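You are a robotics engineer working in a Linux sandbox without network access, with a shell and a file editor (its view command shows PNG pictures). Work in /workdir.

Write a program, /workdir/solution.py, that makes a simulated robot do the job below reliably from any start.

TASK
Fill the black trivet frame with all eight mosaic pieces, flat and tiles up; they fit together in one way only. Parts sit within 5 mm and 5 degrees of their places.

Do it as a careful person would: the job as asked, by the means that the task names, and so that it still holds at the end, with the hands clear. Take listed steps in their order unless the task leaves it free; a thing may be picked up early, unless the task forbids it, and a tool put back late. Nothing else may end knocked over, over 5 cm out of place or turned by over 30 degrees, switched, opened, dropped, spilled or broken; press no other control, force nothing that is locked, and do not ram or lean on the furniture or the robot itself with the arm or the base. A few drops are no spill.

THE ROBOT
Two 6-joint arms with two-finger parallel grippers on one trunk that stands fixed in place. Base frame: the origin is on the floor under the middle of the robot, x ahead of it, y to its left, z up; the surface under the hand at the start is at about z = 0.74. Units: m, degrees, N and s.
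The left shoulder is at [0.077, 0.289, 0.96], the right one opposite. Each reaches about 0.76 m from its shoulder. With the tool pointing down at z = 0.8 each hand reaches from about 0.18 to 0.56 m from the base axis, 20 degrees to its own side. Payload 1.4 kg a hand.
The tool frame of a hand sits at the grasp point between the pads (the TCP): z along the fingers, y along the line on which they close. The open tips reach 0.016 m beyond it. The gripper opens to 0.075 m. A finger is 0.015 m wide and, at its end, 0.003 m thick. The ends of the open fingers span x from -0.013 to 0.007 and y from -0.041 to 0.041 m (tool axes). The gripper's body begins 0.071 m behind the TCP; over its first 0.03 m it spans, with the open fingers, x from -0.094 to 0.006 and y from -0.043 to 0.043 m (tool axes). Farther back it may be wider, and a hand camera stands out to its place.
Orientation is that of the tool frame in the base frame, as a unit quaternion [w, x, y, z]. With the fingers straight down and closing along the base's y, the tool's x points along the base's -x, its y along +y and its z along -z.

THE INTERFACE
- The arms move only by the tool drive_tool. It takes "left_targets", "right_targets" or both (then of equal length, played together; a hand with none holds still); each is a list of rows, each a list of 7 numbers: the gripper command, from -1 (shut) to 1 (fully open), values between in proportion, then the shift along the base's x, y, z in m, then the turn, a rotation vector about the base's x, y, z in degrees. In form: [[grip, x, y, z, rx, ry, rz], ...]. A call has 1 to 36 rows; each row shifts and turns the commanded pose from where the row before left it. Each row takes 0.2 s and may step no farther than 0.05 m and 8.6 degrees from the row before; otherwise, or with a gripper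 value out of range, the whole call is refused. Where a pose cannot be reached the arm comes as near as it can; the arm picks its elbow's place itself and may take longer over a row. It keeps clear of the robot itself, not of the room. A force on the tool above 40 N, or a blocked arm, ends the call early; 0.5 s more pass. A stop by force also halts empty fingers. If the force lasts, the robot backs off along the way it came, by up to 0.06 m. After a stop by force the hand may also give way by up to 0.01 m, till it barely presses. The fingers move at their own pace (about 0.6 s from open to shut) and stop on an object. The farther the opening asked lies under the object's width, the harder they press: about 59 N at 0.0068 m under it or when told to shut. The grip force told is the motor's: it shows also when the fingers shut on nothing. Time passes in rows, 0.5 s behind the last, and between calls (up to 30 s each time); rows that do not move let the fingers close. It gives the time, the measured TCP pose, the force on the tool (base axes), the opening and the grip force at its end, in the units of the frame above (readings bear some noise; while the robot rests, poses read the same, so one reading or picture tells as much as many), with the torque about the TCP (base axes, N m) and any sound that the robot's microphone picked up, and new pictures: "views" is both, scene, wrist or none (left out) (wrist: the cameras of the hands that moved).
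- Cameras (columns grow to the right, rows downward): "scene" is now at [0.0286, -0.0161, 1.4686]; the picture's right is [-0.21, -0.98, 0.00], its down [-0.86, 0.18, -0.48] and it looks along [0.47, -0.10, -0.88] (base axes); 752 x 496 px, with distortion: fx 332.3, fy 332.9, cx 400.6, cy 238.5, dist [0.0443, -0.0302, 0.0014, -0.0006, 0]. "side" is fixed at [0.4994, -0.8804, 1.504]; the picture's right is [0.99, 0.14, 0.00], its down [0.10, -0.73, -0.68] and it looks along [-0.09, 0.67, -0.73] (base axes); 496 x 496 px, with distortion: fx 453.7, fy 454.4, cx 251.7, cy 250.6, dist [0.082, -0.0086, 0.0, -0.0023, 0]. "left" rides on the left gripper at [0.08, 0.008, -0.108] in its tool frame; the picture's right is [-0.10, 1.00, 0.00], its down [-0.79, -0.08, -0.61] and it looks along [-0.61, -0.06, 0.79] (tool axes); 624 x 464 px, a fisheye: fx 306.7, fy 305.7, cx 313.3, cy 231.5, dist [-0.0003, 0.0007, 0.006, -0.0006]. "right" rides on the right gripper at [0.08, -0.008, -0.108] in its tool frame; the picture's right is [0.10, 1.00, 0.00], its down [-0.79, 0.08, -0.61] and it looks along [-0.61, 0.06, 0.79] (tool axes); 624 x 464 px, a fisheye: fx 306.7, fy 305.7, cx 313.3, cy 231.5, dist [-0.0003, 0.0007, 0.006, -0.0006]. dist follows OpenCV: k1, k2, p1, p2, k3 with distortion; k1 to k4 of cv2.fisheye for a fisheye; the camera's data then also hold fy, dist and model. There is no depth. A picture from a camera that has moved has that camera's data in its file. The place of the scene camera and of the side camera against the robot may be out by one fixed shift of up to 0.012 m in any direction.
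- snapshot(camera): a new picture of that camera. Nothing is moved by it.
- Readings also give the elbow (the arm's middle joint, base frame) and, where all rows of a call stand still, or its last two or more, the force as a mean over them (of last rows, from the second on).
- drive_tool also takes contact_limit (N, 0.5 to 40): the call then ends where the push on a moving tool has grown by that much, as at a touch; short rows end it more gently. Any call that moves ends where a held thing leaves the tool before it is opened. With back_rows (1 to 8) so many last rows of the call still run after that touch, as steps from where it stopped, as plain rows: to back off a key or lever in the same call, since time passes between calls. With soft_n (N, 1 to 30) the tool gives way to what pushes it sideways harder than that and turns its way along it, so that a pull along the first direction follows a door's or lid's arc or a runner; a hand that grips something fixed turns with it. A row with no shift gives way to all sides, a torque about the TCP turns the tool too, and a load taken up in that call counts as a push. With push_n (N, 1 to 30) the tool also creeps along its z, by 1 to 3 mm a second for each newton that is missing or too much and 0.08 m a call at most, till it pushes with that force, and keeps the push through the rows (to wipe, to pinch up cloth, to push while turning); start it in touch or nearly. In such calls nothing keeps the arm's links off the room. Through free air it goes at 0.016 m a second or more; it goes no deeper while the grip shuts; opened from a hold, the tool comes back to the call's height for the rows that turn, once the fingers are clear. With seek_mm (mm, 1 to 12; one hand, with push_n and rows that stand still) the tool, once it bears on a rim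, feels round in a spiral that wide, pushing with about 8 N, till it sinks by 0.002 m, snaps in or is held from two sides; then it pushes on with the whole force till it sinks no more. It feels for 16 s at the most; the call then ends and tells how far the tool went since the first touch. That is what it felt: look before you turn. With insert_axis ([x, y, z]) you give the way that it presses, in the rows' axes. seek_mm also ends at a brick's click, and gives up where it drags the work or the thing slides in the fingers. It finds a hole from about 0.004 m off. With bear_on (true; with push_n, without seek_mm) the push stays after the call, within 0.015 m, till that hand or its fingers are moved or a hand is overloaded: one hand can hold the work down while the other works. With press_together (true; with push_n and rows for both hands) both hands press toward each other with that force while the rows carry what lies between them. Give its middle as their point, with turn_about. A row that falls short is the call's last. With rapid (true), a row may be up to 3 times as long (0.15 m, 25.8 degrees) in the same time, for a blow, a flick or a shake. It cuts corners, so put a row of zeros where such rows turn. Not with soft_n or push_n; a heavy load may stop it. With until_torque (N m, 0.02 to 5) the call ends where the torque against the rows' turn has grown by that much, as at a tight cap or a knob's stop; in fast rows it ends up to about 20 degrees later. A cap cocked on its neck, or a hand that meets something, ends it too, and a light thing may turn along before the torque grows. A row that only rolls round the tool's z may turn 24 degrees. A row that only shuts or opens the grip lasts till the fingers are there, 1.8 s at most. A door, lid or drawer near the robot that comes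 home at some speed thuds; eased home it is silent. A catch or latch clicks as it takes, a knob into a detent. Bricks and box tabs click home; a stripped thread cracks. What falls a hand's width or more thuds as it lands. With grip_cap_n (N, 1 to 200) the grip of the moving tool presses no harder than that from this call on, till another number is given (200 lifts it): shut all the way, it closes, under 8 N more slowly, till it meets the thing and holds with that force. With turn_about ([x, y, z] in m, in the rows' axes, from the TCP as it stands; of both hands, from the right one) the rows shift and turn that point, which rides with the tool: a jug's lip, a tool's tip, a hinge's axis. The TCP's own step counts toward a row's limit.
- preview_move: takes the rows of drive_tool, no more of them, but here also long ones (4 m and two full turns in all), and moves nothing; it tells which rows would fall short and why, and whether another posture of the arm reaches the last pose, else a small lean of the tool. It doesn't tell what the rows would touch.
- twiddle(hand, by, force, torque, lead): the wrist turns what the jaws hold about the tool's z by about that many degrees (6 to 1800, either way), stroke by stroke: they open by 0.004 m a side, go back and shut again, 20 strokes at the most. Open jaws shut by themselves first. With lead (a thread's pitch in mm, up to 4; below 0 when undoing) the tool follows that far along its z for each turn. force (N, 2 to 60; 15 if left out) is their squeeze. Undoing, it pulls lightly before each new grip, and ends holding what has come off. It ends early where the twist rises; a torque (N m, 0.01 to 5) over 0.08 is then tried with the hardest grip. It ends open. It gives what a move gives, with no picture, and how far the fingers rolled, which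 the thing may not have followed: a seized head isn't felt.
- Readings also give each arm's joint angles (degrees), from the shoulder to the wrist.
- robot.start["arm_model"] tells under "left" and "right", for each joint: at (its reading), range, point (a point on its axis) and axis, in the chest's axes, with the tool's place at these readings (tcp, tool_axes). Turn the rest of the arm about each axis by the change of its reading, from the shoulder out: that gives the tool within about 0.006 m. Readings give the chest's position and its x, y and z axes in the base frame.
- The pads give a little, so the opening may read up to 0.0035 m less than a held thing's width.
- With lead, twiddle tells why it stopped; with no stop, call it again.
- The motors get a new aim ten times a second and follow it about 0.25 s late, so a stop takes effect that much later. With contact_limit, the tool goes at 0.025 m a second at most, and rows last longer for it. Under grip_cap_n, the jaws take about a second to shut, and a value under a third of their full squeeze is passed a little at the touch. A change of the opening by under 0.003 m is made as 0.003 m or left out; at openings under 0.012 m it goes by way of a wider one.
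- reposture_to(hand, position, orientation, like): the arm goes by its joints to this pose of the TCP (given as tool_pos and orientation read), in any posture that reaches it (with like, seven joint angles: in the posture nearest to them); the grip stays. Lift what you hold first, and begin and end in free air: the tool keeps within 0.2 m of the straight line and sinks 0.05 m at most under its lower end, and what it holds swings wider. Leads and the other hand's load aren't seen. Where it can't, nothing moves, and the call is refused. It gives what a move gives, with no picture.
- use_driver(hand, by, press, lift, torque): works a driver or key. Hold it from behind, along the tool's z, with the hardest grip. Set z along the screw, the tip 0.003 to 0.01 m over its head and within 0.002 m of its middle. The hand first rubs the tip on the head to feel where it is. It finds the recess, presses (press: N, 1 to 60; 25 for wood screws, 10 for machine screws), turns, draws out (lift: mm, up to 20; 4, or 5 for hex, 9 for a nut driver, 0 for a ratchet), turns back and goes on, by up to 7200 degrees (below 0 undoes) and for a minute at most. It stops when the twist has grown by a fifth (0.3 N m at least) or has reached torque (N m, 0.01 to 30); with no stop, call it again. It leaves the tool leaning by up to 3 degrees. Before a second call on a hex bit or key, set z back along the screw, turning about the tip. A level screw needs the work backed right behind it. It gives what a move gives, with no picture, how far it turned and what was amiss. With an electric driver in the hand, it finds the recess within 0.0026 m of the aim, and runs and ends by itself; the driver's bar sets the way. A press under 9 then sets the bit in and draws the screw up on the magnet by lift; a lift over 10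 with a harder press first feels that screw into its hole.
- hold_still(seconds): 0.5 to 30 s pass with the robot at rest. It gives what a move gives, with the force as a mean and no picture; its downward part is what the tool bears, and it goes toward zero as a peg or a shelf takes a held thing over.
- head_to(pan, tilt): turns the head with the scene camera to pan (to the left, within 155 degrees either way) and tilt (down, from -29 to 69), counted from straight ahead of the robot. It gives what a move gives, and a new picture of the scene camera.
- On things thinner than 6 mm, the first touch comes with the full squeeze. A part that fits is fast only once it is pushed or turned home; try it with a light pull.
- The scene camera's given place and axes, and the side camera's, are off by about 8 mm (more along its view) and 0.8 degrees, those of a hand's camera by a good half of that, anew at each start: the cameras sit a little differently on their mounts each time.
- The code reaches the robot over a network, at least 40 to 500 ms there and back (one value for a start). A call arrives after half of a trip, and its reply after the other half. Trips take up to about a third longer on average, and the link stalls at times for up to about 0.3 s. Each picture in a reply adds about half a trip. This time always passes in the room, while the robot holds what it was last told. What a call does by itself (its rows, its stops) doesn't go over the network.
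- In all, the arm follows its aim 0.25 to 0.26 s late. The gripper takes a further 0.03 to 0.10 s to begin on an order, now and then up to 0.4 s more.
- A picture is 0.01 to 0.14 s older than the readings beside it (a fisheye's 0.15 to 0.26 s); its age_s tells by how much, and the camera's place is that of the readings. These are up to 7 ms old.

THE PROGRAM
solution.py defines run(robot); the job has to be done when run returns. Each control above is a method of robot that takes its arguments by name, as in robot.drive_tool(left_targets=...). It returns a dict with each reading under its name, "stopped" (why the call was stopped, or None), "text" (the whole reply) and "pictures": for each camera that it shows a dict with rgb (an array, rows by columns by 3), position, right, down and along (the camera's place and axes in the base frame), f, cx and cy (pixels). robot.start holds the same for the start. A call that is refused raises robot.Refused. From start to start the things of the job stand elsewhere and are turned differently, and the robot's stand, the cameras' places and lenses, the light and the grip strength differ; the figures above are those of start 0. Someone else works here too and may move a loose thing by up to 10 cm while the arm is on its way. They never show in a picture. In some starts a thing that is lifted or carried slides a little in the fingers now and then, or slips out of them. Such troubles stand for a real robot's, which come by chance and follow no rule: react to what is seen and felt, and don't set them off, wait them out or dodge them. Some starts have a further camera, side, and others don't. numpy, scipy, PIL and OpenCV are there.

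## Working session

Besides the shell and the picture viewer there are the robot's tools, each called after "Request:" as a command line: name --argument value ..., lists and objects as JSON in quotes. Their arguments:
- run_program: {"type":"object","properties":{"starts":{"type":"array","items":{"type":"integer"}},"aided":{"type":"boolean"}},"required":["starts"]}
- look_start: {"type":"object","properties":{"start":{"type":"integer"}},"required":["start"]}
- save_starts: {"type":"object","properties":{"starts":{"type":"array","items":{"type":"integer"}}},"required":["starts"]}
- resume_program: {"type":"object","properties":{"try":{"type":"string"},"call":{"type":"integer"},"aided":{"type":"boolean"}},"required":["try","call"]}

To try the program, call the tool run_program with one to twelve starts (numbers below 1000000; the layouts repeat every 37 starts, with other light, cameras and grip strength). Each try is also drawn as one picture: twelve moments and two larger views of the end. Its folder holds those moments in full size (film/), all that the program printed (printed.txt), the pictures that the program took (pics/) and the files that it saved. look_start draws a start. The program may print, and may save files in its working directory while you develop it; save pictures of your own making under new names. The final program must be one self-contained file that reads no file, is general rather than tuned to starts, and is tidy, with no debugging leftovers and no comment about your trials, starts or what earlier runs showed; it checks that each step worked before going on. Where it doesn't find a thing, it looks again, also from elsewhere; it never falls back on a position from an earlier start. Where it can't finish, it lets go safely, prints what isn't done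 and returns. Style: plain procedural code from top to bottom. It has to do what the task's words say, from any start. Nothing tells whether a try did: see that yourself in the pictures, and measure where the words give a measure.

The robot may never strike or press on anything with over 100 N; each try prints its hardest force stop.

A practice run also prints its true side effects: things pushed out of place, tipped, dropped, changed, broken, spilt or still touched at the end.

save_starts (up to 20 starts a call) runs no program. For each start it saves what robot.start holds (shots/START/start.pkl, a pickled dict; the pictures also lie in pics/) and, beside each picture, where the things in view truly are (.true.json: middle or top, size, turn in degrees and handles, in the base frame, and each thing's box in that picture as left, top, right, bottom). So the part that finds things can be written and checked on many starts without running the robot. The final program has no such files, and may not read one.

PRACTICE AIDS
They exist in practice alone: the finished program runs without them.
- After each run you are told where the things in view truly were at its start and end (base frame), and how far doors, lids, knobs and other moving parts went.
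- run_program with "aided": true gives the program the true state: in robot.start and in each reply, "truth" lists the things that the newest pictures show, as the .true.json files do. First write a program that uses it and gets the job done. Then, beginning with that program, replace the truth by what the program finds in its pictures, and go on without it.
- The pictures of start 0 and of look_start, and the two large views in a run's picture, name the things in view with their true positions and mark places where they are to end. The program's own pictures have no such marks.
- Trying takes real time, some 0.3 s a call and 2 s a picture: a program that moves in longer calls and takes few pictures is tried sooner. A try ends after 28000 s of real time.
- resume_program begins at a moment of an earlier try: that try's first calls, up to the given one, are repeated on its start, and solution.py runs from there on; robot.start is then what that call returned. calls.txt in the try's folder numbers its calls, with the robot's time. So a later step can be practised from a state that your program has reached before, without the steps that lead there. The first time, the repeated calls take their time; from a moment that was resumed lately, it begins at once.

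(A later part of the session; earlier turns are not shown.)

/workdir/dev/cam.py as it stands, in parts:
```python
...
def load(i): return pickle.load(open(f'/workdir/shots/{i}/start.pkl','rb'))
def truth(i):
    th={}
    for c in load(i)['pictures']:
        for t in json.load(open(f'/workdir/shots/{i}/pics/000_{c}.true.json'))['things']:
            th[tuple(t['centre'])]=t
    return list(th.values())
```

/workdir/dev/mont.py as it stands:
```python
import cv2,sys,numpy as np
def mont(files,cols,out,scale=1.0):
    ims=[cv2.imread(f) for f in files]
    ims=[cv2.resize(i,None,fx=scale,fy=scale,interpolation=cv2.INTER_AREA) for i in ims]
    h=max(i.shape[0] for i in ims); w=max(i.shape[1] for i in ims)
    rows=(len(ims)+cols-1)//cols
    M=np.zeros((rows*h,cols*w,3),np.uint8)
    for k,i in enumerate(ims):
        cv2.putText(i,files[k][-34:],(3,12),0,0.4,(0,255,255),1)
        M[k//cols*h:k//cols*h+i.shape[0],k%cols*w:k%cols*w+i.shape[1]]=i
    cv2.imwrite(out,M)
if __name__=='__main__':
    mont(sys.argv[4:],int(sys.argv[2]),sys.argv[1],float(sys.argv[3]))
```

View /workdir/dev/z.png

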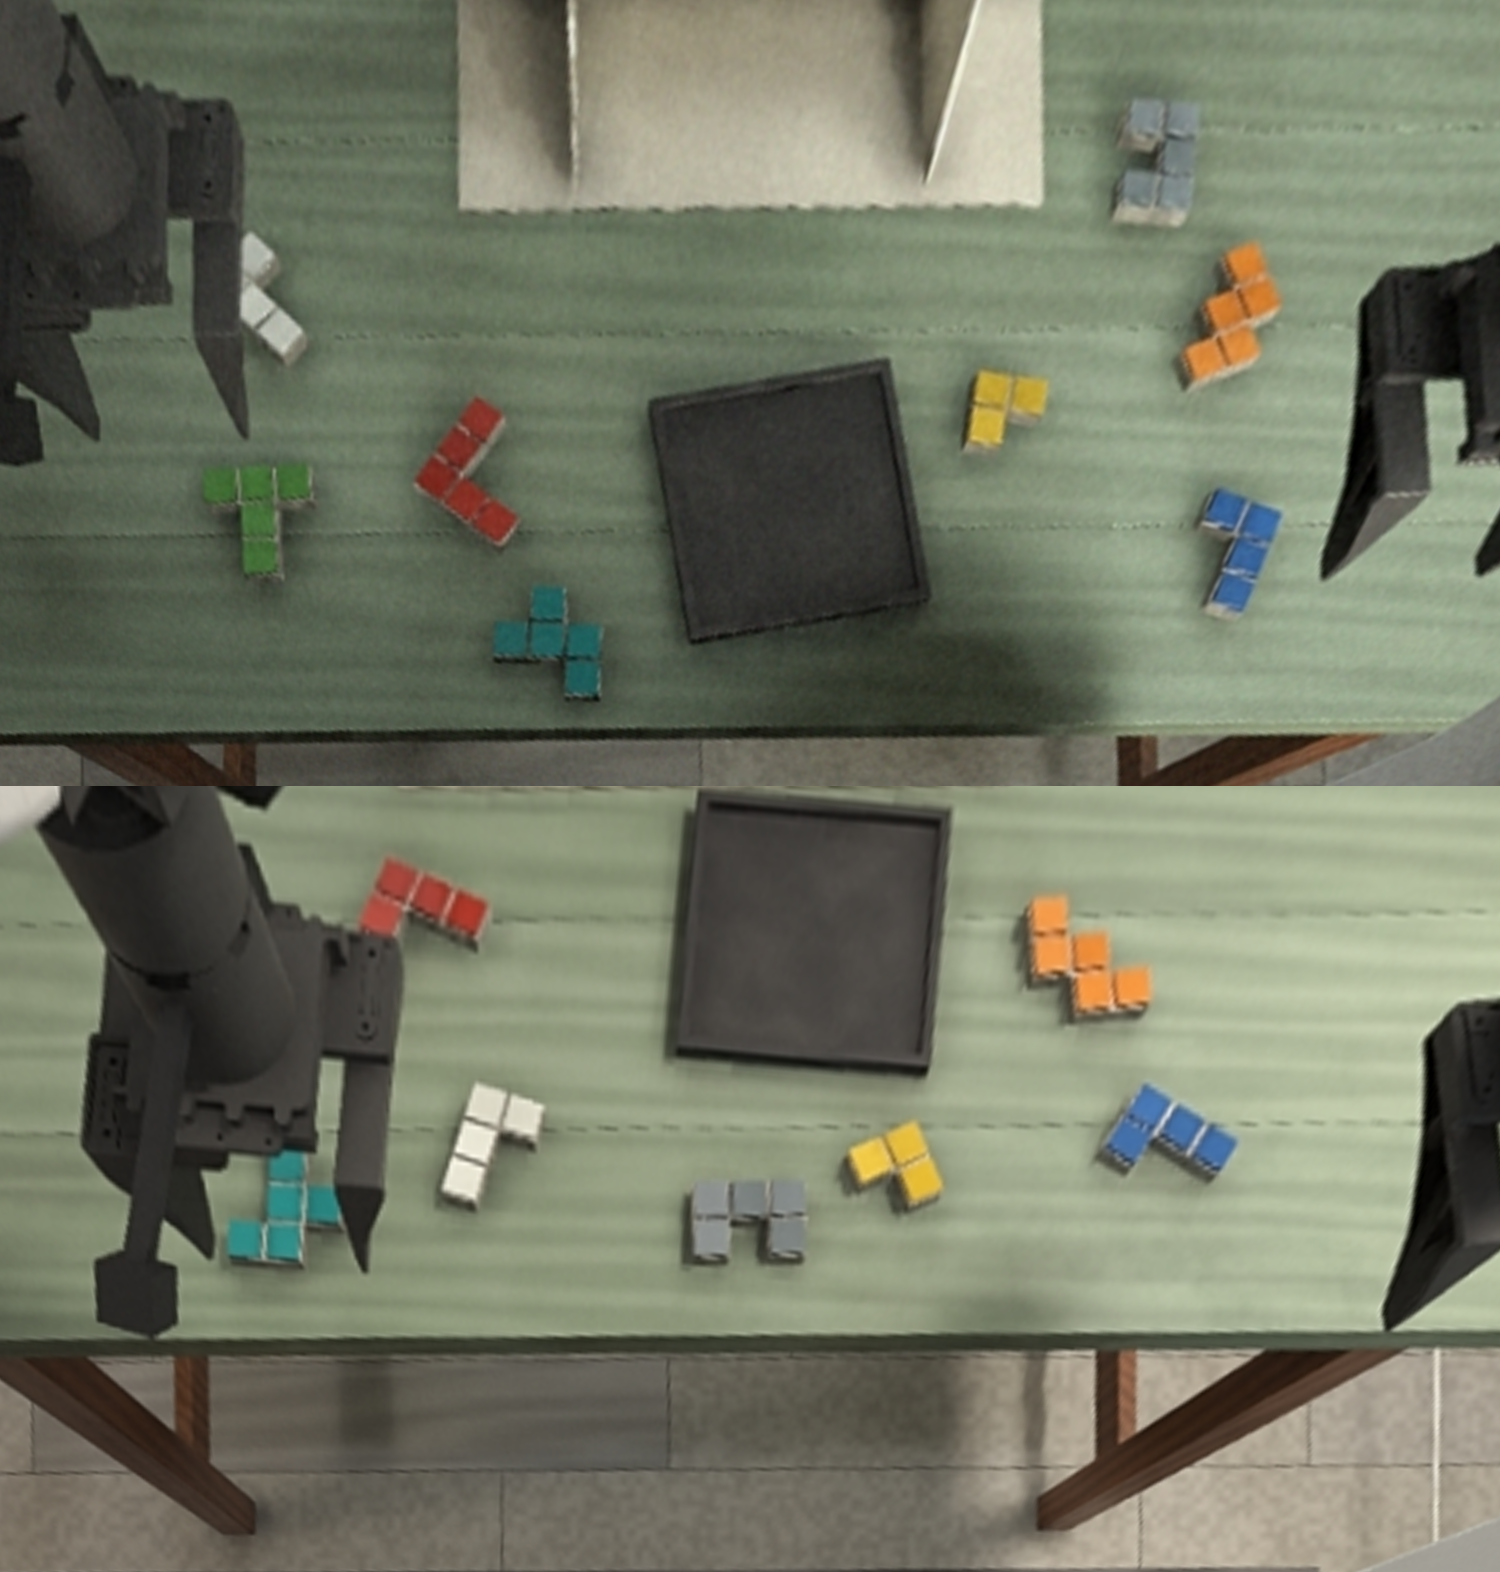

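Request:
save_starts --starts '[20,21,22,23,24,25,26,27,28,29,30,31,32,33,34,35,36,37,38,39]'

```text
shots/20: start.pkl, pics/000_scene.true.json, pics/000_right.true.json, pics/000_left.true.json, pics/000_side.true.json
shots/21: start.pkl, pics/000_scene.true.json, pics/000_right.true.json, pics/000_left.true.json, pics/000_side.true.json
shots/22: start.pkl, pics/000_scene.true.json, pics/000_right.true.json, pics/000_left.true.json, pics/000_side.true.json
shots/23: start.pkl, pics/000_scene.true.json, pics/000_right.true.json, pics/000_left.true.json, pics/000_side.true.json
shots/24: start.pkl, pics/000_scene.true.json, pics/000_right.true.json, pics/000_left.true.json, pics/000_side.true.json
shots/25: start.pkl, pics/000_scene.true.json, pics/000_right.true.json, pics/000_left.true.json, pics/000_side.true.json
shots/26: start.pkl, pics/000_scene.true.json, pics/000_right.true.json, pics/000_left.true.json, pics/000_side.true.json
shots/27: start.pkl, pics/000_scene.true.json, pics/000_right.true.json, pics/000_left.true.json, pics/000_side.true.json
shots/28: start.pkl, pics/000_scene.true.json, pics/000_right.true.json, pics/000_left.true.json, pics/000_side.true.json
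shots/29: start.pkl, pics/000_scene.true.json, pics/000_right.true.json, pics/000_left.true.json, pics/000_side.true.json
shots/30: start.pkl, pics/000_scene.true.json, pics/000_right.true.json, pics/000_left.true.json, pics/000_side.true.json
shots/31: start.pkl, pics/000_scene.true.json, pics/000_right.true.json, pics/000_left.true.json, pics/000_side.true.json
shots/32: start.pkl, pics/000_scene.true.json, pics/000_right.true.json, pics/000_left.true.json, pics/000_side.true.json
shots/33: start.pkl, pics/000_scene.true.json, pics/000_right.true.json, pics/000_left.true.json, pics/000_side.true.json
shots/34: start.pkl, pics/000_scene.true.json, pics/000_right.true.json, pics/000_left.true.json, pics/000_side.true.json
shots/35: start.pkl, pics/000_scene.true.json, pics/000_right.true.json, pics/000_left.true.json, pics/000_side.true.json
shots/36: start.pkl, pics/000_scene.true.json, pics/000_right.true.json, pics/000_left.true.json, pics/000_side.true.json
shots/37: start.pkl, pics/000_scene.true.json, pics/000_right.true.json, pics/000_left.true.json, pics/000_side.true.json
shots/38: start.pkl, pics/000_scene.true.json, pics/000_right.true.json, pics/000_left.true.json, pics/000_side.true.json
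shots/39: start.pkl, pics/000_scene.true.json, pics/000_right.true.json, pics/000_left.true.json, pics/000_side.true.json
```

```bash
cd /workdir/dev; python3 - <<'E'
S={'y':["XX","X."],'w':["XX","X.","X."],'b':["XX",".X",".X"],'F':[".X.","XXX","..X"],'U':["XXX","X.X"],'T':["XXX",".X.",".X."],'W':["X..","XX.",".XX"],'V':["X..","X..","XXX"]}
def rots(s):
    c=[(r,k) for r,l in enumerate(s) for k,ch in enumerate(l) if ch=='X'];o=set()
    for _ in range(4):
        c=[(k,-r) for r,k in c]; m=min(c); o.add(tuple(sorted((r-m[0],k-m[1]) for r,k in c)))
    return o
R={n:rots(s) for n,s in S.items()}
def go(g,left):
    if not left:
        print('\n'.join(' '.join(g[r,k] for k in range(6)) for r in range(6)),'\n');return
    e=min((r,k) for r in range(6) for k in range(6) if (r,k) not in g)
    for n in left:
        for c in R[n]:
            cc=[(e[0]+r,e[1]+k) for r,k in c]
            if all(0<=r<6 and 0<=k<6 and (r,k) not in g for r,k in cc):
                go({**g,**{p:n for p in cc}},left-{n})
go({},set(S))
from cam import *
for i in range(40):
    T=truth(i); s=load(i)
    fr=[t for t in T if 'frame' in t['name']][0]
    P=np.array([t['centre'][:2] for t in T if 'piece' in t['name']])
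    dl=np.hypot(*(P-[0.06,0.3]).T);dr=np.hypot(*(P-[0.06,-0.3]).T)
    f=np.array(fr['centre'][:2])
    print(i,len(P),f,'fR %.2f fL %.2f'%(np.hypot(*(f-[.06,-.3])),np.hypot(*(f-[.06,.3]))),'best',np.round(np.sort(np.minimum(dl,dr))[[0,-3,-2,-1]],2),'R-only n>0.55:',(dr>0.55).sum(), len(s['pictures']),[ (t['name'],t['centre'],t['size']) for t in T if 'piece' not in t['name'] and 'frame' not in t['name']])
E
```

```text
b b b V V V
b W W y y V
w w W W y V
w T F W U U
w T F F F U
T T T F U U 

V V V U U U
V y y U F U
V y W W F F
b W W F F T
b W w T T T
b b w w w T 

T w w w b b
T T T w W b
T F F W W b
F F W W y V
U F U y y V
U U U V V V 

U U F T T T
U F F F T w
U U W F T w
V y W W w w
V y y W W b
V V V b b b 

0 8 [ 0.391 -0.188] fR 0.35 fL 0.59 best [0.3  0.5  0.51 0.6 ] R-only n>0.55: 3 4 []
1 8 [ 0.408 -0.164] fR 0.37 fL 0.58 best [0.35 0.51 0.51 0.6 ] R-only n>0.55: 3 4 []
2 8 [ 0.617 -0.163] fR 0.57 fL 0.72 best [0.39 0.52 0.54 0.59] R-only n>0.55: 3 4 []
3 8 [ 0.429 -0.032] fR 0.46 fL 0.50 best [0.23 0.39 0.43 0.44] R-only n>0.55: 3 4 []
4 8 [ 0.328 -0.137] fR 0.31 fL 0.51 best [0.23 0.41 0.44 0.47] R-only n>0.55: 1 4 []
5 8 [ 0.616 -0.205] fR 0.56 fL 0.75 best [0.39 0.48 0.52 0.63] R-only n>0.55: 3 4 []
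6 8 [ 0.54  -0.117] fR 0.51 fL 0.64 best [0.35 0.45 0.52 0.62] R-only n>0.55: 3 4 []
7 8 [ 0.474 -0.111] fR 0.46 fL 0.58 best [0.36 0.56 0.58 0.59] R-only n>0.55: 5 4 []
8 8 [ 0.47  -0.109] fR 0.45 fL 0.58 best [0.31 0.51 0.54 0.54] R-only n>0.55: 3 4 []
9 8 [ 0.501 -0.108] fR 0.48 fL 0.60 best [0.3  0.47 0.54 0.55] R-only n>0.55: 3 4 []
10 8 [ 0.436 -0.072] fR 0.44 fL 0.53 best [0.25 0.35 0.37 0.4 ] R-only n>0.55: 2 4 []
11 8 [ 0.51  -0.229] fR 0.46 fL 0.69 best [0.3  0.54 0.55 0.59] R-only n>0.55: 4 4 [('leaflet', [0.771, -0.24, 0.873], [0.42, 0.193, 0.265])]
12 8 [ 0.506 -0.064] fR 0.50 fL 0.58 best [0.4  0.54 0.6  0.64] R-only n>0.55: 5 4 []
13 8 [ 0.448 -0.035] fR 0.47 fL 0.51 best [0.28 0.49 0.5  0.5 ] R-only n>0.55: 3 4 []
14 8 [ 0.46  -0.246] fR 0.40 fL 0.68 best [0.34 0.49 0.61 0.62] R-only n>0.55: 3 4 []
15 8 [ 0.501 -0.172] fR 0.46 fL 0.65 best [0.31 0.52 0.61 0.62] R-only n>0.55: 3 4 []
16 8 [ 0.403 -0.076] fR 0.41 fL 0.51 best [0.35 0.53 0.55 0.59] R-only n>0.55: 4 4 []
17 8 [ 0.445 -0.236] fR 0.39 fL 0.66 best [0.36 0.49 0.54 0.62] R-only n>0.55: 2 4 []
18 8 [ 0.36  -0.112] fR 0.35 fL 0.51 best [0.33 0.47 0.54 0.57] R-only n>0.55: 5 4 []
19 8 [ 0.5   -0.094] fR 0.49 fL 0.59 best [0.43 0.55 0.58 0.58] R-only n>0.55: 4 4 []
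20 8 [ 0.373 -0.221] fR 0.32 fL 0.61 best [0.22 0.46 0.47 0.49] R-only n>0.55: 1 4 []
21 8 [ 0.501 -0.159] fR 0.46 fL 0.64 best [0.31 0.52 0.55 0.59] R-only n>0.55: 3 4 []
22 8 [ 0.405 -0.178] fR 0.37 fL 0.59 best [0.29 0.53 0.55 0.56] R-only n>0.55: 3 4 []
23 8 [ 0.449 -0.062] fR 0.46 fL 0.53 best [0.25 0.42 0.45 0.45] R-only n>0.55: 2 4 [('leaflet', [0.671, -0.04, 0.873], [0.42, 0.193, 0.265])]
24 8 [ 0.586 -0.244] fR 0.53 fL 0.76 best [0.39 0.54 0.58 0.62] R-only n>0.55: 3 4 []
25 8 [ 0.414 -0.213] fR 0.36 fL 0.62 best [0.36 0.51 0.51 0.58] R-only n>0.55: 3 4 []
26 8 [ 0.479 -0.178] fR 0.44 fL 0.64 best [0.27 0.36 0.43 0.44] R-only n>0.55: 3 4 []
27 8 [ 0.471 -0.064] fR 0.47 fL 0.55 best [0.27 0.39 0.5  0.52] R-only n>0.55: 3 4 []
28 8 [ 0.417 -0.308] fR 0.36 fL 0.71 best [0.37 0.54 0.67 0.73] R-only n>0.55: 3 4 []
29 8 [ 0.48  -0.151] fR 0.45 fL 0.62 best [0.28 0.44 0.45 0.46] R-only n>0.55: 2 4 []
30 8 [ 0.519 -0.057] fR 0.52 fL 0.58 best [0.34 0.49 0.5  0.62] R-only n>0.55: 3 4 []
31 8 [ 0.509 -0.117] fR 0.48 fL 0.61 best [0.3  0.51 0.53 0.57] R-only n>0.55: 3 4 []
32 8 [ 0.58  -0.132] fR 0.55 fL 0.68 best [0.38 0.52 0.58 0.7 ] R-only n>0.55: 5 4 []
33 8 [ 0.596 -0.083] fR 0.58 fL 0.66 best [0.38 0.5  0.55 0.69] R-only n>0.55: 3 4 []
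34 8 [ 0.424 -0.097] fR 0.42 fL 0.54 best [0.36 0.56 0.56 0.61] R-only n>0.55: 5 4 []
35 8 [ 0.522 -0.138] fR 0.49 fL 0.64 best [0.3  0.51 0.53 0.62] R-only n>0.55: 2 4 []
36 8 [ 0.542 -0.248] fR 0.48 fL 0.73 best [0.31 0.53 0.61 0.69] R-only n>0.55: 3 4 []
37 8 [ 0.391 -0.188] fR 0.35 fL 0.59 best [0.3  0.5  0.51 0.6 ] R-only n>0.55: 3 4 []
38 8 [ 0.408 -0.164] fR 0.37 fL 0.58 best [0.35 0.51 0.51 0.6 ] R-only n>0.55: 3 4 []
39 8 [ 0.617 -0.163] fR 0.57 fL 0.72 best [0.39 0.52 0.54 0.59] R-only n>0.55: 3 4 []
```

Request:
look_start --start 11

```text
clock: 0.0
left_tool_pos: [0.3116, 0.1233, 0.9855]
left_orientation: [0.003, 0.003, 1.0, 0.0]
left_ft_force: [-0.5, -0.3, -0.7]
left_torque: [-0.02, 0.02, 0.02]
left_width: 0.0749
left_finger_force: 0.0
left_joint angles: [31.0, 15.7, 0.0, 85.4, 78.6, 90.2, 30.7]
left_elbow: [0.138, 0.2529, 1.2142]
right_tool_pos: [0.365, -0.2517, 0.958]
right_orientation: [0.001, -0.002, 1.0, -0.001]
right_ft_force: [-0.5, -0.3, -0.5]
right_torque: [-0.05, -0.01, -0.01]
right_width: 0.0749
right_finger_force: 0.1
right_joint angles: [8.0, 17.6, 0.0, 89.1, 73.1, 90.2, 7.8]
right_elbow: [0.159, -0.2858, 1.2121]
chest position: [-0.0, 0.0001, 0.9599]
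chest axes: [[1.0, 0.0, 0.0], [0.0, 1.0, 0.0], [0.0, 0.0, 1.0]]
head pan, tilt: [-15.8, 59.3]
pictures: runs/003_start11/pics/000_scene.png, runs/003_start11/pics/000_right.png, runs/003_start11/pics/000_left.png, runs/003_start11/pics/000_side.png
```

View /workdir/runs/003_start11/pics/000_scene.png

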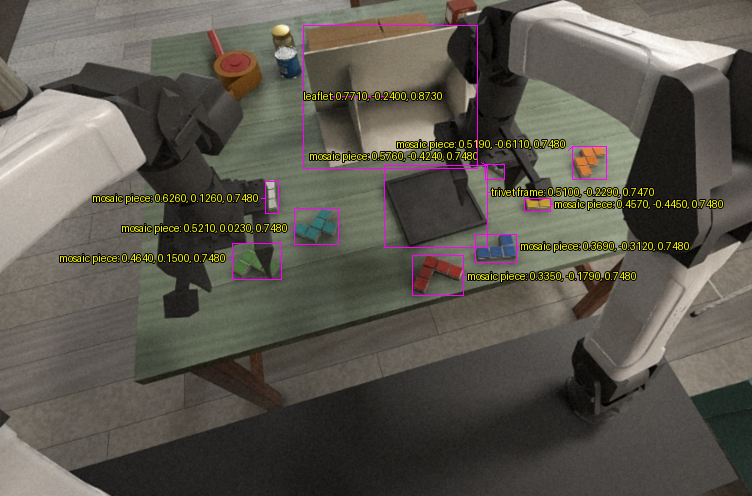

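```bash
cd /workdir; python3 dev/mont.py dev/m1.jpg 2 1 shots/{28,32,33,36}/pics/000_scene.png; ls runs; python3 - <<'E'
import sys; sys.path.insert(0,'dev')
from cam import *
for i in (28,32,33,36):
    print(i,[(t['centre'][:2],t['yaw']) for t in truth(i)])
E
```

```text
003_start11
28 [([0.417, -0.308], -82.0), ([0.57, -0.411], -90.0), ([0.686, 0.049], -121.0), ([0.475, -0.646], 178.0), ([0.381, -0.116], 145.0), ([0.572, -0.283], -17.0), ([0.464, 0.165], 140.0), ([0.752, -0.545], -147.0), ([0.519, -0.071], -15.0)]
32 [([0.58, -0.132], 1.0), ([0.44, -0.294], -116.0), ([0.561, 0.281], 122.0), ([0.448, -0.498], -56.0), ([0.504, 0.034], -162.0), ([0.744, -0.437], 168.0), ([0.432, 0.176], 21.0), ([0.64, -0.292], 68.0), ([0.414, -0.146], -49.0)]
33 [([0.596, -0.083], 173.0), ([0.424, -0.184], 167.0), ([0.56, 0.231], 131.0), ([0.472, -0.442], 108.0), ([0.439, 0.081], -170.0), ([0.602, -0.416], 40.0), ([0.741, 0.225], -48.0), ([0.557, -0.266], 85.0), ([0.411, -0.085], -63.0)]
36 [([0.542, -0.248], 78.0), ([0.456, -0.506], -159.0), ([0.595, 0.0], 21.0), ([0.437, -0.665], -97.0), ([0.373, -0.313], 159.0), ([0.557, -0.452], -39.0), ([0.556, 0.117], 27.0), ([0.668, -0.62], -96.0), ([0.434, 0.035], 54.0)]
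```

View /workdir/dev/m1.jpg

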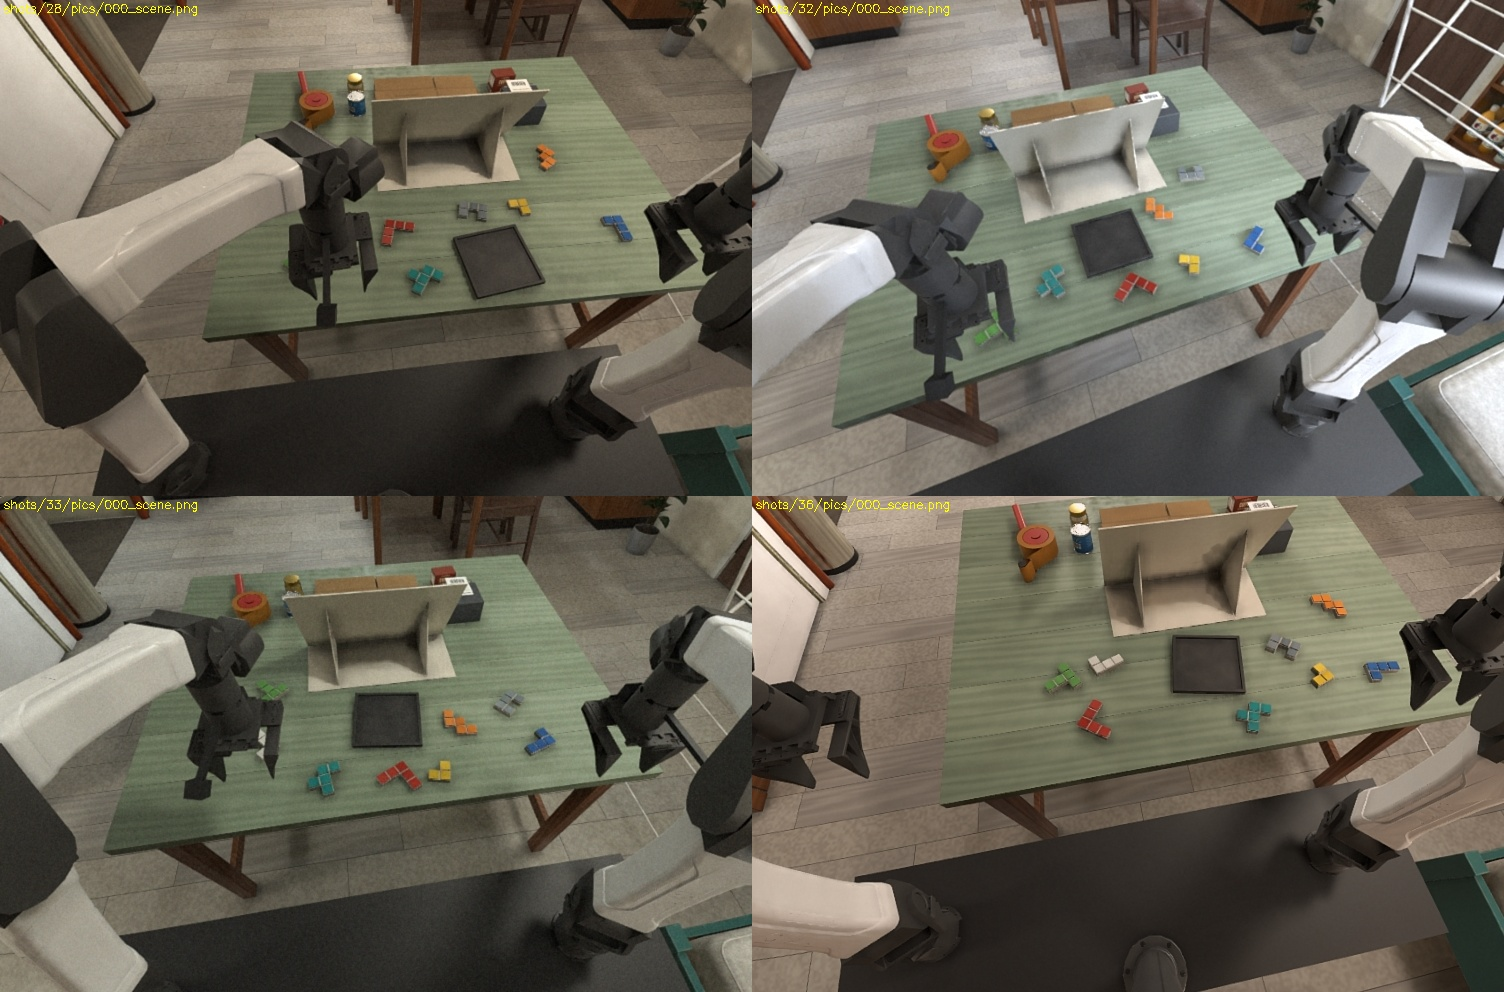

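```bash
cd /workdir
cat > solution.py <<'E'
import numpy as np, pickle, os, time
from scipy.spatial.transform import Rotation as Rot
LOG=[]
def run(robot):
    print(os.getcwd(), os.listdir('.'), os.path.exists('/workdir/dev'), os.cpu_count())
    st={'r':robot.start}
    def rec(tag,r):
        st['r']=r; LOG.append((tag,r))
        print(tag,r['clock'],r['right_tool_pos'],r['right_orientation'],r['right_ft_force'],r['right_width'],r['stopped'])
        return r
    rec('start',robot.start)
    T=robot.start['truth']; print(T)
    def pose():
        r=st['r']; q=r['right_orientation']
        return np.array(r['right_tool_pos']),Rot.from_quat([q[1],q[2],q[3],q[0]])
    cmd=list(pose())
    def go(tag,p,R,grip=1,views='wrist',n=None,**k):
        dp=np.array(p)-cmd[0]; dr=(R*cmd[1].inv()).as_rotvec(degrees=True)
        n=n or int(max(np.linalg.norm(dp)/0.03,np.linalg.norm(dr)/7))+1
        rows=[[grip,*(dp/n),*(dr/n)]]*n
        kw={'views':views} if views else {}
        r=robot.drive_tool(right_targets=rows,**kw,**k)
        cmd[:]=[np.array(p),R]
        print('  cmd',np.round(p,4))
        return rec(tag,r)
    D=Rot.from_quat([0,1,0,0])
    f=np.array([0.391,-0.188,0])
    r=go('over',f+[0,0,0.92],D); print(r['text'])
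    go('over2',f+[0,0,0.85],D)
    go('over3',f+[0,0,0.81],D)
    go('over3c',f+[0,0,0.81],D,grip=-0.3,n=4)
    for i,d in enumerate([.001,.002,.003,.004,.005,.004,.003,.002,.001,0,-.001,-.002]):
        go('x',f+[d,0,0.81],D,grip=-0.3)
    for i,d in enumerate([.001,.002,.003,.004,.005,.004,.003,.002,.001,0,-.001,-.002]):
        go('y',f+[0,d,0.81],D,grip=-0.3)
    go('shut',f+[0,0,0.81],D,grip=-1,n=5)
    go('yaw45',f+[0,0,0.81],Rot.from_euler('z',45,degrees=True)*D,grip=-1)
    go('yaw-45',f+[0,0,0.81],Rot.from_euler('z',-45,degrees=True)*D,grip=-1)
    go('tilt20',f+[0,0,0.81],Rot.from_euler('y',-20,degrees=True)*D,grip=-1,views='both')
    go('back',f+[0,0,0.81],D,grip=-1)
    r=go('touch',f+[0,0,0.74],D,grip=-1,n=14,contact_limit=5,views='both'); print(r['text'])
    r=robot.drive_tool(right_targets=[[-1,0,0,0,0,0,0]]*2); rec('still',r)
    r=robot.drive_tool(right_targets=[[-1,0,0,0.02,0,0,0]]*2); rec('up',r)
    r=robot.snapshot(camera='side'); print(r.keys(), r['text']); LOG.append(('side',r))
    print(robot.preview_move(right_targets=[[1,0.25,0,0,0,0,0]])['text'])
    pickle.dump(LOG,open('log.pkl','wb'))
E
```

```text
(no output)
```

Request:
run_program --starts '[0]' --aided true

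```text
start 0: the program ran to its end; ended at 48 s after 38 calls; force stops 0; side effects: none; picture: runs/004_start0/film.png
truly, at the start (base frame, m): trivet frame middle [0.391, -0.188, 0.747], turned 169.0 degrees; mosaic piece middle [0.431, -0.568, 0.748], turned 58.0 degrees; mosaic piece middle [0.456, 0.129, 0.748], turned 4.0 degrees; mosaic piece middle [0.449, -0.356, 0.748], turned 7.0 degrees; mosaic piece middle [0.551, -0.19, 0.748], turned -172.0 degrees; mosaic piece middle [0.56, -0.389, 0.748], turned 147.0 degrees; mosaic piece middle [0.321, 0.059, 0.748], turned 177.0 degrees; mosaic piece middle [0.599, -0.555, 0.748], turned 101.0 degrees; mosaic piece middle [0.355, 0.244, 0.748], turned -103.0 degrees
truly, at the end (base frame, m): trivet frame middle [0.391, -0.188, 0.747], turned 169.0 degrees; mosaic piece middle [0.431, -0.568, 0.748], turned 58.0 degrees; mosaic piece middle [0.456, 0.129, 0.748], turned 4.0 degrees; mosaic piece middle [0.449, -0.356, 0.748], turned 7.0 degrees; mosaic piece middle [0.551, -0.19, 0.748], turned -172.0 degrees; mosaic piece middle [0.56, -0.389, 0.748], turned 147.0 degrees; mosaic piece middle [0.321, 0.059, 0.748], turned 177.0 degrees; mosaic piece middle [0.599, -0.555, 0.748], turned 101.0 degrees; mosaic piece middle [0.355, 0.244, 0.748], turned -103.0 degrees; leaflet middle [0.721, -0.19, 0.873], turned 90.0 degrees
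one
  cmd [ 0.391 -0.189  0.81 ]
y 29.6 [0.3915, -0.1885, 0.8096] [-0.002, 0.001, 1.0, 0.002] [1.9, 1.8, -1.3] 0.0262 None
  cmd [ 0.391 -0.19   0.81 ]
y 30.5 [0.391, -0.1894, 0.8092] [-0.003, 0.001, 1.0, 0.002] [1.0, 1.1, -1.0] 0.0262 None
  cmd [ 0.391 -0.188  0.81 ]
shut 32.5 [0.3908, -0.1882, 0.8092] [-0.003, 0.0, 1.0, 0.002] [-3.5, -0.9, -0.3] 0.0 None
  cmd [ 0.391 -0.188  0.81 ]
yaw45 34.6 [0.3916, -0.1872, 0.8091] [-0.002, -0.379, 0.926, 0.0] [2.4, 0.7, -1.8] 0.0 None
  cmd [ 0.391 -0.188  0.81 ]
yaw-45 38.0 [0.39, -0.1877, 0.8088] [-0.003, 0.379, 0.926, -0.003] [3.3, 1.2, -0.9] 0.0 None
  cmd [ 0.391 -0.188  0.81 ]
tilt20 40.5 [0.3895, -0.1875, 0.8093] [0.17, 0.001, 0.985, 0.002] [4.6, 0.7, -2.1] 0.0 None
  cmd [ 0.391 -0.188  0.81 ]
back 41.9 [0.3912, -0.1879, 0.81] [0.002, 0.003, 1.0, 0.0] [-5.7, -1.2, 0.7] 0.0 None
  cmd [ 0.391 -0.188  0.74 ]
touch 45.0 [0.3913, -0.188, 0.7635] [-0.001, 0.0, 1.0, -0.002] [0.9, -0.2, 1.7] 0.0 stopped in row 12 (right hand): the force on the tool changed by as much as was asked; the commanded pose now lies on the row's line, as far along as the tool got
clock: 45.0
left_tool_pos: [0.3154, 0.1093, 0.9581]
left_orientation: [-0.001, 0.003, 1.0, -0.004]
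left_ft_force: [0.5, -1.2, -1.0]
left_torque: [-0.01, 0.02, 0.04]
left_width: 0.0751
left_finger_force: 0.1
left_joint angles: [32.3, 18.1, 0.0, 88.4, 73.2, 89.6, 32.1]
left_elbow: [0.1459, 0.2452, 1.211]
right_tool_pos: [0.3913, -0.188, 0.7635]
right_orientation: [-0.001, 0.0, 1.0, -0.002]
right_ft_force: [0.9, -0.2, 1.7]
right_torque: [-0.04, 0.02, -0.01]
right_width: 0.0
right_finger_force: 44.0
right_joint angles: [16.7, 41.0, 0.0, 100.7, 38.4, 90.2, 16.7]
right_elbow: [0.245, -0.2441, 1.1588]
right joints allow a turn about the tool's z of: [100.0, -140.0]
chest position: [-0.0001, 0.0001, 0.96]
chest axes: [[1.0, 0.0, 0.0], [0.0, 1.0, 0.0], [0.0, 0.0, 1.0]]
head pan, tilt: [-12.2, 61.1]
stopped in row 12 (right hand): the force on the tool changed by as much as was asked; the commanded pose now lies on the row's line, as far along as the tool got
still 46.2 [0.3914, -0.188, 0.7635] [-0.001, 0.0, 1.0, -0.002] [0.6, 0.3, 1.7] 0.0 None
up 47.2 [0.3906, -0.1875, 0.8013] [-0.002, -0.001, 1.0, -0.002] [1.4, -0.5, -3.7] 0.0 None
dict_keys(['stopped', 'text', 'taken', 'truth', 'pictures']) taken
right hand would fall short: row 1 (row 1: the arm can't take that pose from this posture; short by 0.108 m and 0.0 degrees; no clear posture reaches the last pose from here)
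```

```bash
cd /workdir/runs/004_start0; ls . pics | head -30; grep -v "^  cmd" printed.txt | cut -c1-260 | sed -n '1,2p;4,6p;20,56p'; head -5 calls.txt | cut -c1-300
```

```text
.:
calls.txt
film
film.png
log.pkl
pics
printed.txt
solution.py

pics:
000_left.json
000_left.png
000_right.json
000_right.png
000_scene.json
000_scene.png
000_side.json
000_side.png
001_right.json
001_right.png
002_right.json
002_right.png
003_right.json
003_right.png
005_right.json
005_right.png
006_right.json
006_right.png
007_right.json
007_right.png
/workdir/runs/004_start0 ['.link', 'solution.py', 'printed.txt', 'pics'] True 2
start 0.0 [0.2507, -0.4698, 1.0239] [0.0, 0.003, 1.0, -0.006] [0.5, -0.5, -0.2] 0.0751 None
over 3.0 [0.3899, -0.1877, 0.9199] [-0.002, -0.002, 1.0, 0.001] [-4.3, -1.9, -0.9] 0.0751 None
clock: 3.0
left_tool_pos: [0.3153, 0.1093, 0.9581]
right_joint angles: [16.7, 27.3, 0.0, 84.2, 68.6, 89.8, 16.4]
right_elbow: [0.1949, -0.2591, 1.1941]
right joints allow a turn about the tool's z of: [100.0, -140.0]
chest position: [-0.0001, 0.0001, 0.96]
chest axes: [[1.0, 0.0, 0.0], [0.0, 1.0, 0.0], [0.0, 0.0, 1.0]]
head pan, tilt: [-12.2, 61.1]
over2 4.4 [0.3898, -0.1874, 0.851] [0.0, -0.002, 1.0, 0.002] [0.9, -0.5, 1.7] 0.0751 None
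over3 5.6 [0.3899, -0.1877, 0.8107] [0.0, -0.001, 1.0, 0.002] [-0.1, -0.2, 2.7] 0.0751 None
over3c 7.3 [0.3898, -0.1876, 0.81] [-0.002, -0.001, 1.0, 0.002] [-4.9, -0.8, 0.0] 0.0262 None
x 8.2 [0.3919, -0.1875, 0.8103] [0.0, 0.0, 1.0, 0.002] [-3.6, -0.6, 1.1] 0.0262 None
x 9.2 [0.3933, -0.1873, 0.8106] [0.001, -0.001, 1.0, 0.003] [-3.5, -0.7, 0.8] 0.0262 None
x 10.2 [0.3941, -0.1869, 0.8106] [0.002, 0.0, 1.0, 0.003] [-4.8, -0.5, 1.2] 0.0262 None
x 11.1 [0.3944, -0.1872, 0.8101] [0.001, 0.0, 1.0, 0.003] [-4.0, -0.1, 0.1] 0.0262 None
x 12.0 [0.3964, -0.1875, 0.8099] [0.001, 0.001, 1.0, 0.003] [-4.5, -0.7, 0.7] 0.0262 None
x 13.2 [0.3964, -0.1875, 0.81] [0.001, 0.001, 1.0, 0.003] [0.8, 1.1, 0.0] 0.0262 None
x 14.1 [0.3948, -0.1875, 0.8093] [-0.001, 0.0, 1.0, 0.002] [2.5, 1.0, -0.3] 0.0262 None
x 15.1 [0.3932, -0.1873, 0.809] [-0.002, 0.0, 1.0, 0.002] [4.3, 1.6, -1.2] 0.0262 None
x 16.0 [0.3915, -0.188, 0.8092] [-0.003, 0.0, 1.0, 0.001] [3.5, 2.1, -1.2] 0.0262 None
x 17.0 [0.3906, -0.188, 0.8093] [-0.003, -0.001, 1.0, 0.001] [3.9, 1.2, -1.6] 0.0262 None
x 17.9 [0.3897, -0.1883, 0.8092] [-0.004, -0.001, 1.0, 0.001] [4.1, 1.6, -0.9] 0.0262 None
x 18.9 [0.3877, -0.1883, 0.8095] [-0.004, -0.002, 1.0, 0.001] [3.6, 1.2, -0.5] 0.0262 None
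y 19.9 [0.3905, -0.1875, 0.8099] [-0.001, -0.002, 1.0, 0.002] [-4.3, -2.0, 1.1] 0.0262 None
y 20.8 [0.3914, -0.186, 0.8106] [0.0, -0.003, 1.0, 0.002] [-1.9, -1.6, 1.4] 0.0262 None
y 21.7 [0.3914, -0.186, 0.8106] [0.0, -0.003, 1.0, 0.002] [-2.4, -2.1, 1.2] 0.0262 None
y 22.7 [0.3916, -0.1841, 0.8102] [0.0, -0.003, 1.0, 0.002] [-5.7, -1.8, 1.3] 0.0262 None
y 23.6 [0.3913, -0.1834, 0.8102] [0.0, -0.003, 1.0, 0.003] [-3.1, -1.5, -0.4] 0.0262 None
y 24.6 [0.3917, -0.1844, 0.81] [0.0, -0.002, 1.0, 0.003] [-2.5, -0.3, -0.2] 0.0262 None
y 25.5 [0.3918, -0.1844, 0.81] [0.001, -0.002, 1.0, 0.003] [-1.6, -0.1, -0.9] 0.0262 None
y 26.6 [0.3922, -0.1855, 0.8102] [0.001, 0.0, 1.0, 0.003] [0.8, 0.2, 0.5] 0.0262 None
y 27.6 [0.3922, -0.1856, 0.8102] [0.001, 0.0, 1.0, 0.003] [1.0, 0.7, -0.2] 0.0262 None
y 28.5 [0.3911, -0.1873, 0.8096] [-0.001, 0.001, 1.0, 0.002] [4.4, 1.8, -0.8] 0.0262 None
y 29.6 [0.3915, -0.1885, 0.8096] [-0.002, 0.001, 1.0, 0.002] [1.9, 1.8, -1.3] 0.0262 None
y 30.5 [0.391, -0.1894, 0.8092] [-0.003, 0.001, 1.0, 0.002] [1.0, 1.1, -1.0] 0.0262 None
shut 32.5 [0.3908, -0.1882, 0.8092] [-0.003, 0.0, 1.0, 0.002] [-3.5, -0.9, -0.3] 0.0 None
yaw45 34.6 [0.3916, -0.1872, 0.8091] [-0.002, -0.379, 0.926, 0.0] [2.4, 0.7, -1.8] 0.0 None
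yaw-45 38.0 [0.39, -0.1877, 0.8088] [-0.003, 0.379, 0.926, -0.003] [3.3, 1.2, -0.9] 0.0 None
tilt20 40.5 [0.3895, -0.1875, 0.8093] [0.17, 0.001, 0.985, 0.002] [4.6, 0.7, -2.1] 0.0 None
1 3.0 s drive_tool
2 4.4 s drive_tool
3 5.6 s drive_tool
4 7.3 s drive_tool
5 8.2 s drive_tool
```

View /workdir/runs/004_start0/film.png

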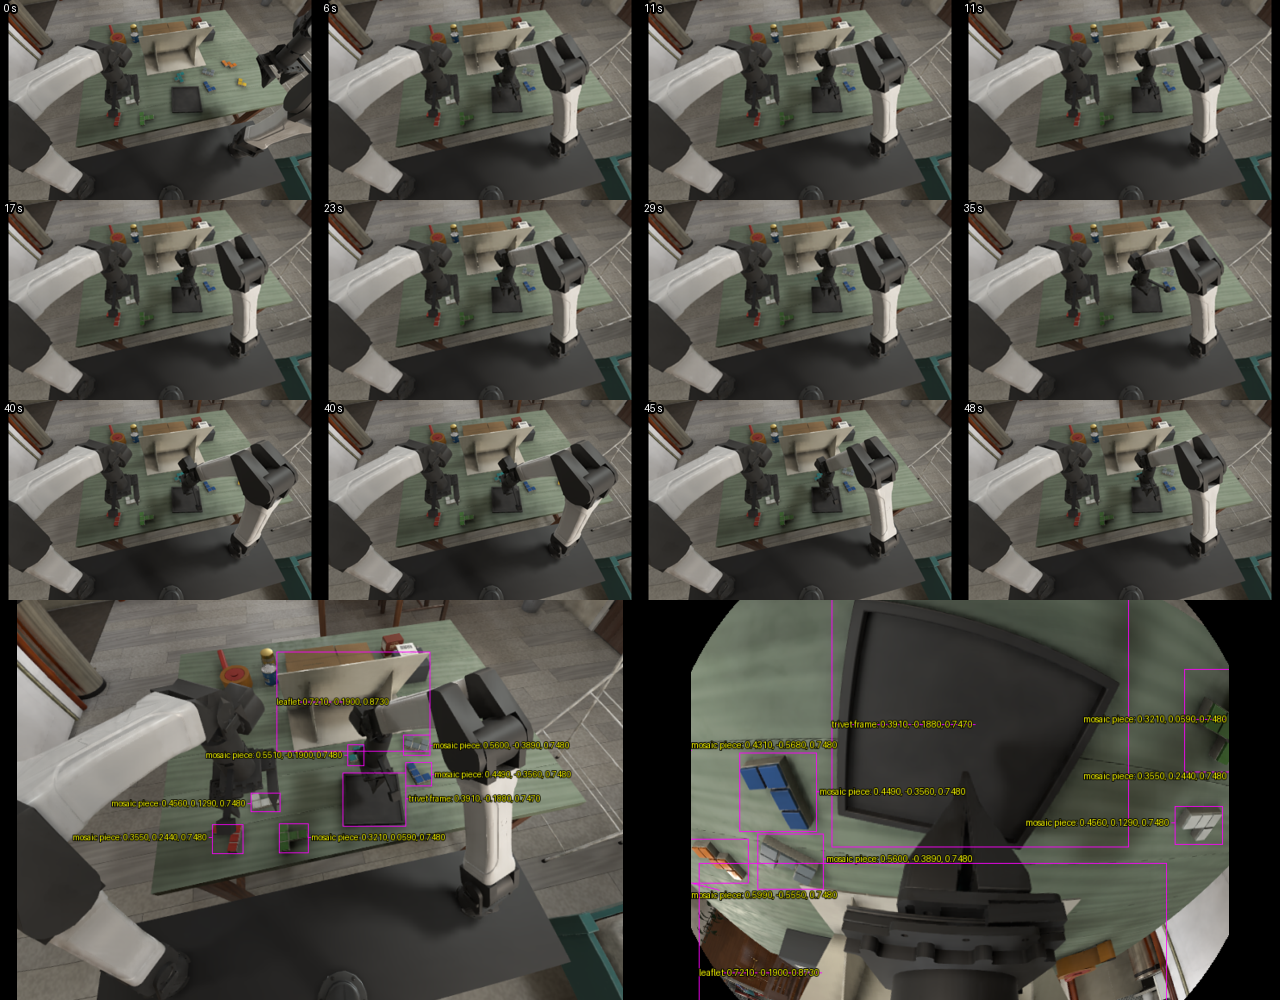

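```bash
cd /workdir/runs/004_start0; ls pics | grep png | tr '\n' ' '; python3 ../../dev/mont.py ../../dev/m1.jpg 2 1.2 pics/{001,003,005,033}_right.png
```

```text
000_left.png 000_right.png 000_scene.png 000_side.png 001_right.png 002_right.png 003_right.png 005_right.png 006_right.png 007_right.png 008_right.png 009_right.png 011_right.png 012_right.png 013_right.png 014_right.png 015_right.png 016_right.png 018_right.png 019_right.png 020_right.png 021_right.png 022_right.png 023_right.png 025_right.png 026_right.png 027_right.png 028_right.png 029_right.png 030_right.png 032_right.png 033_right.png 034_right.png 035_right.png 037_right.png 038_right.png 038_scene.png 039_right.png 040_right.png 040_scene.png 043_side.png 
```

View /workdir/dev/m1.jpg

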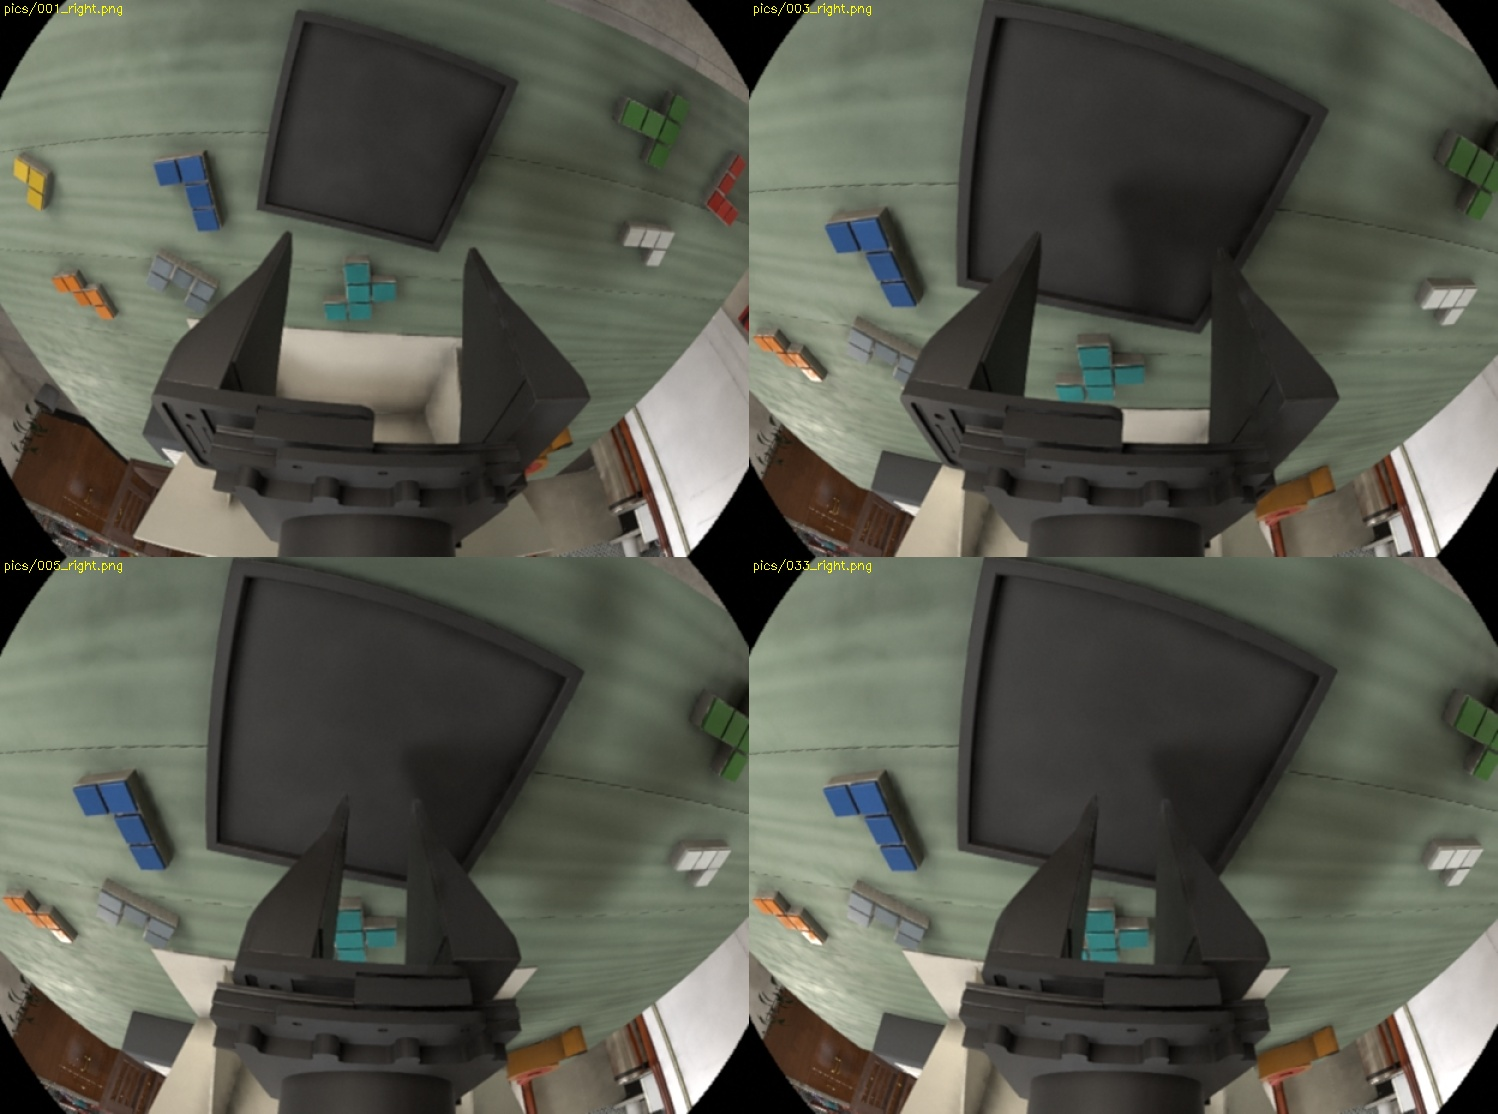

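```bash
cd /workdir/runs/004_start0; python3 - <<'E'
import cv2,numpy as np
a=cv2.imread('pics/039_right.png');b=cv2.imread('pics/040_right.png');c=cv2.imread('pics/035_right.png');d=cv2.imread('pics/037_right.png')
g=lambda x:(255*(x/255.)**0.6).astype(np.uint8)
cv2.imwrite('../../dev/z.png',cv2.resize(g(np.vstack([np.hstack([a,b]),np.hstack([c,d])])),None,fx=1.2,fy=1.2,interpolation=cv2.INTER_CUBIC))
E
```

```text
(no output)
```

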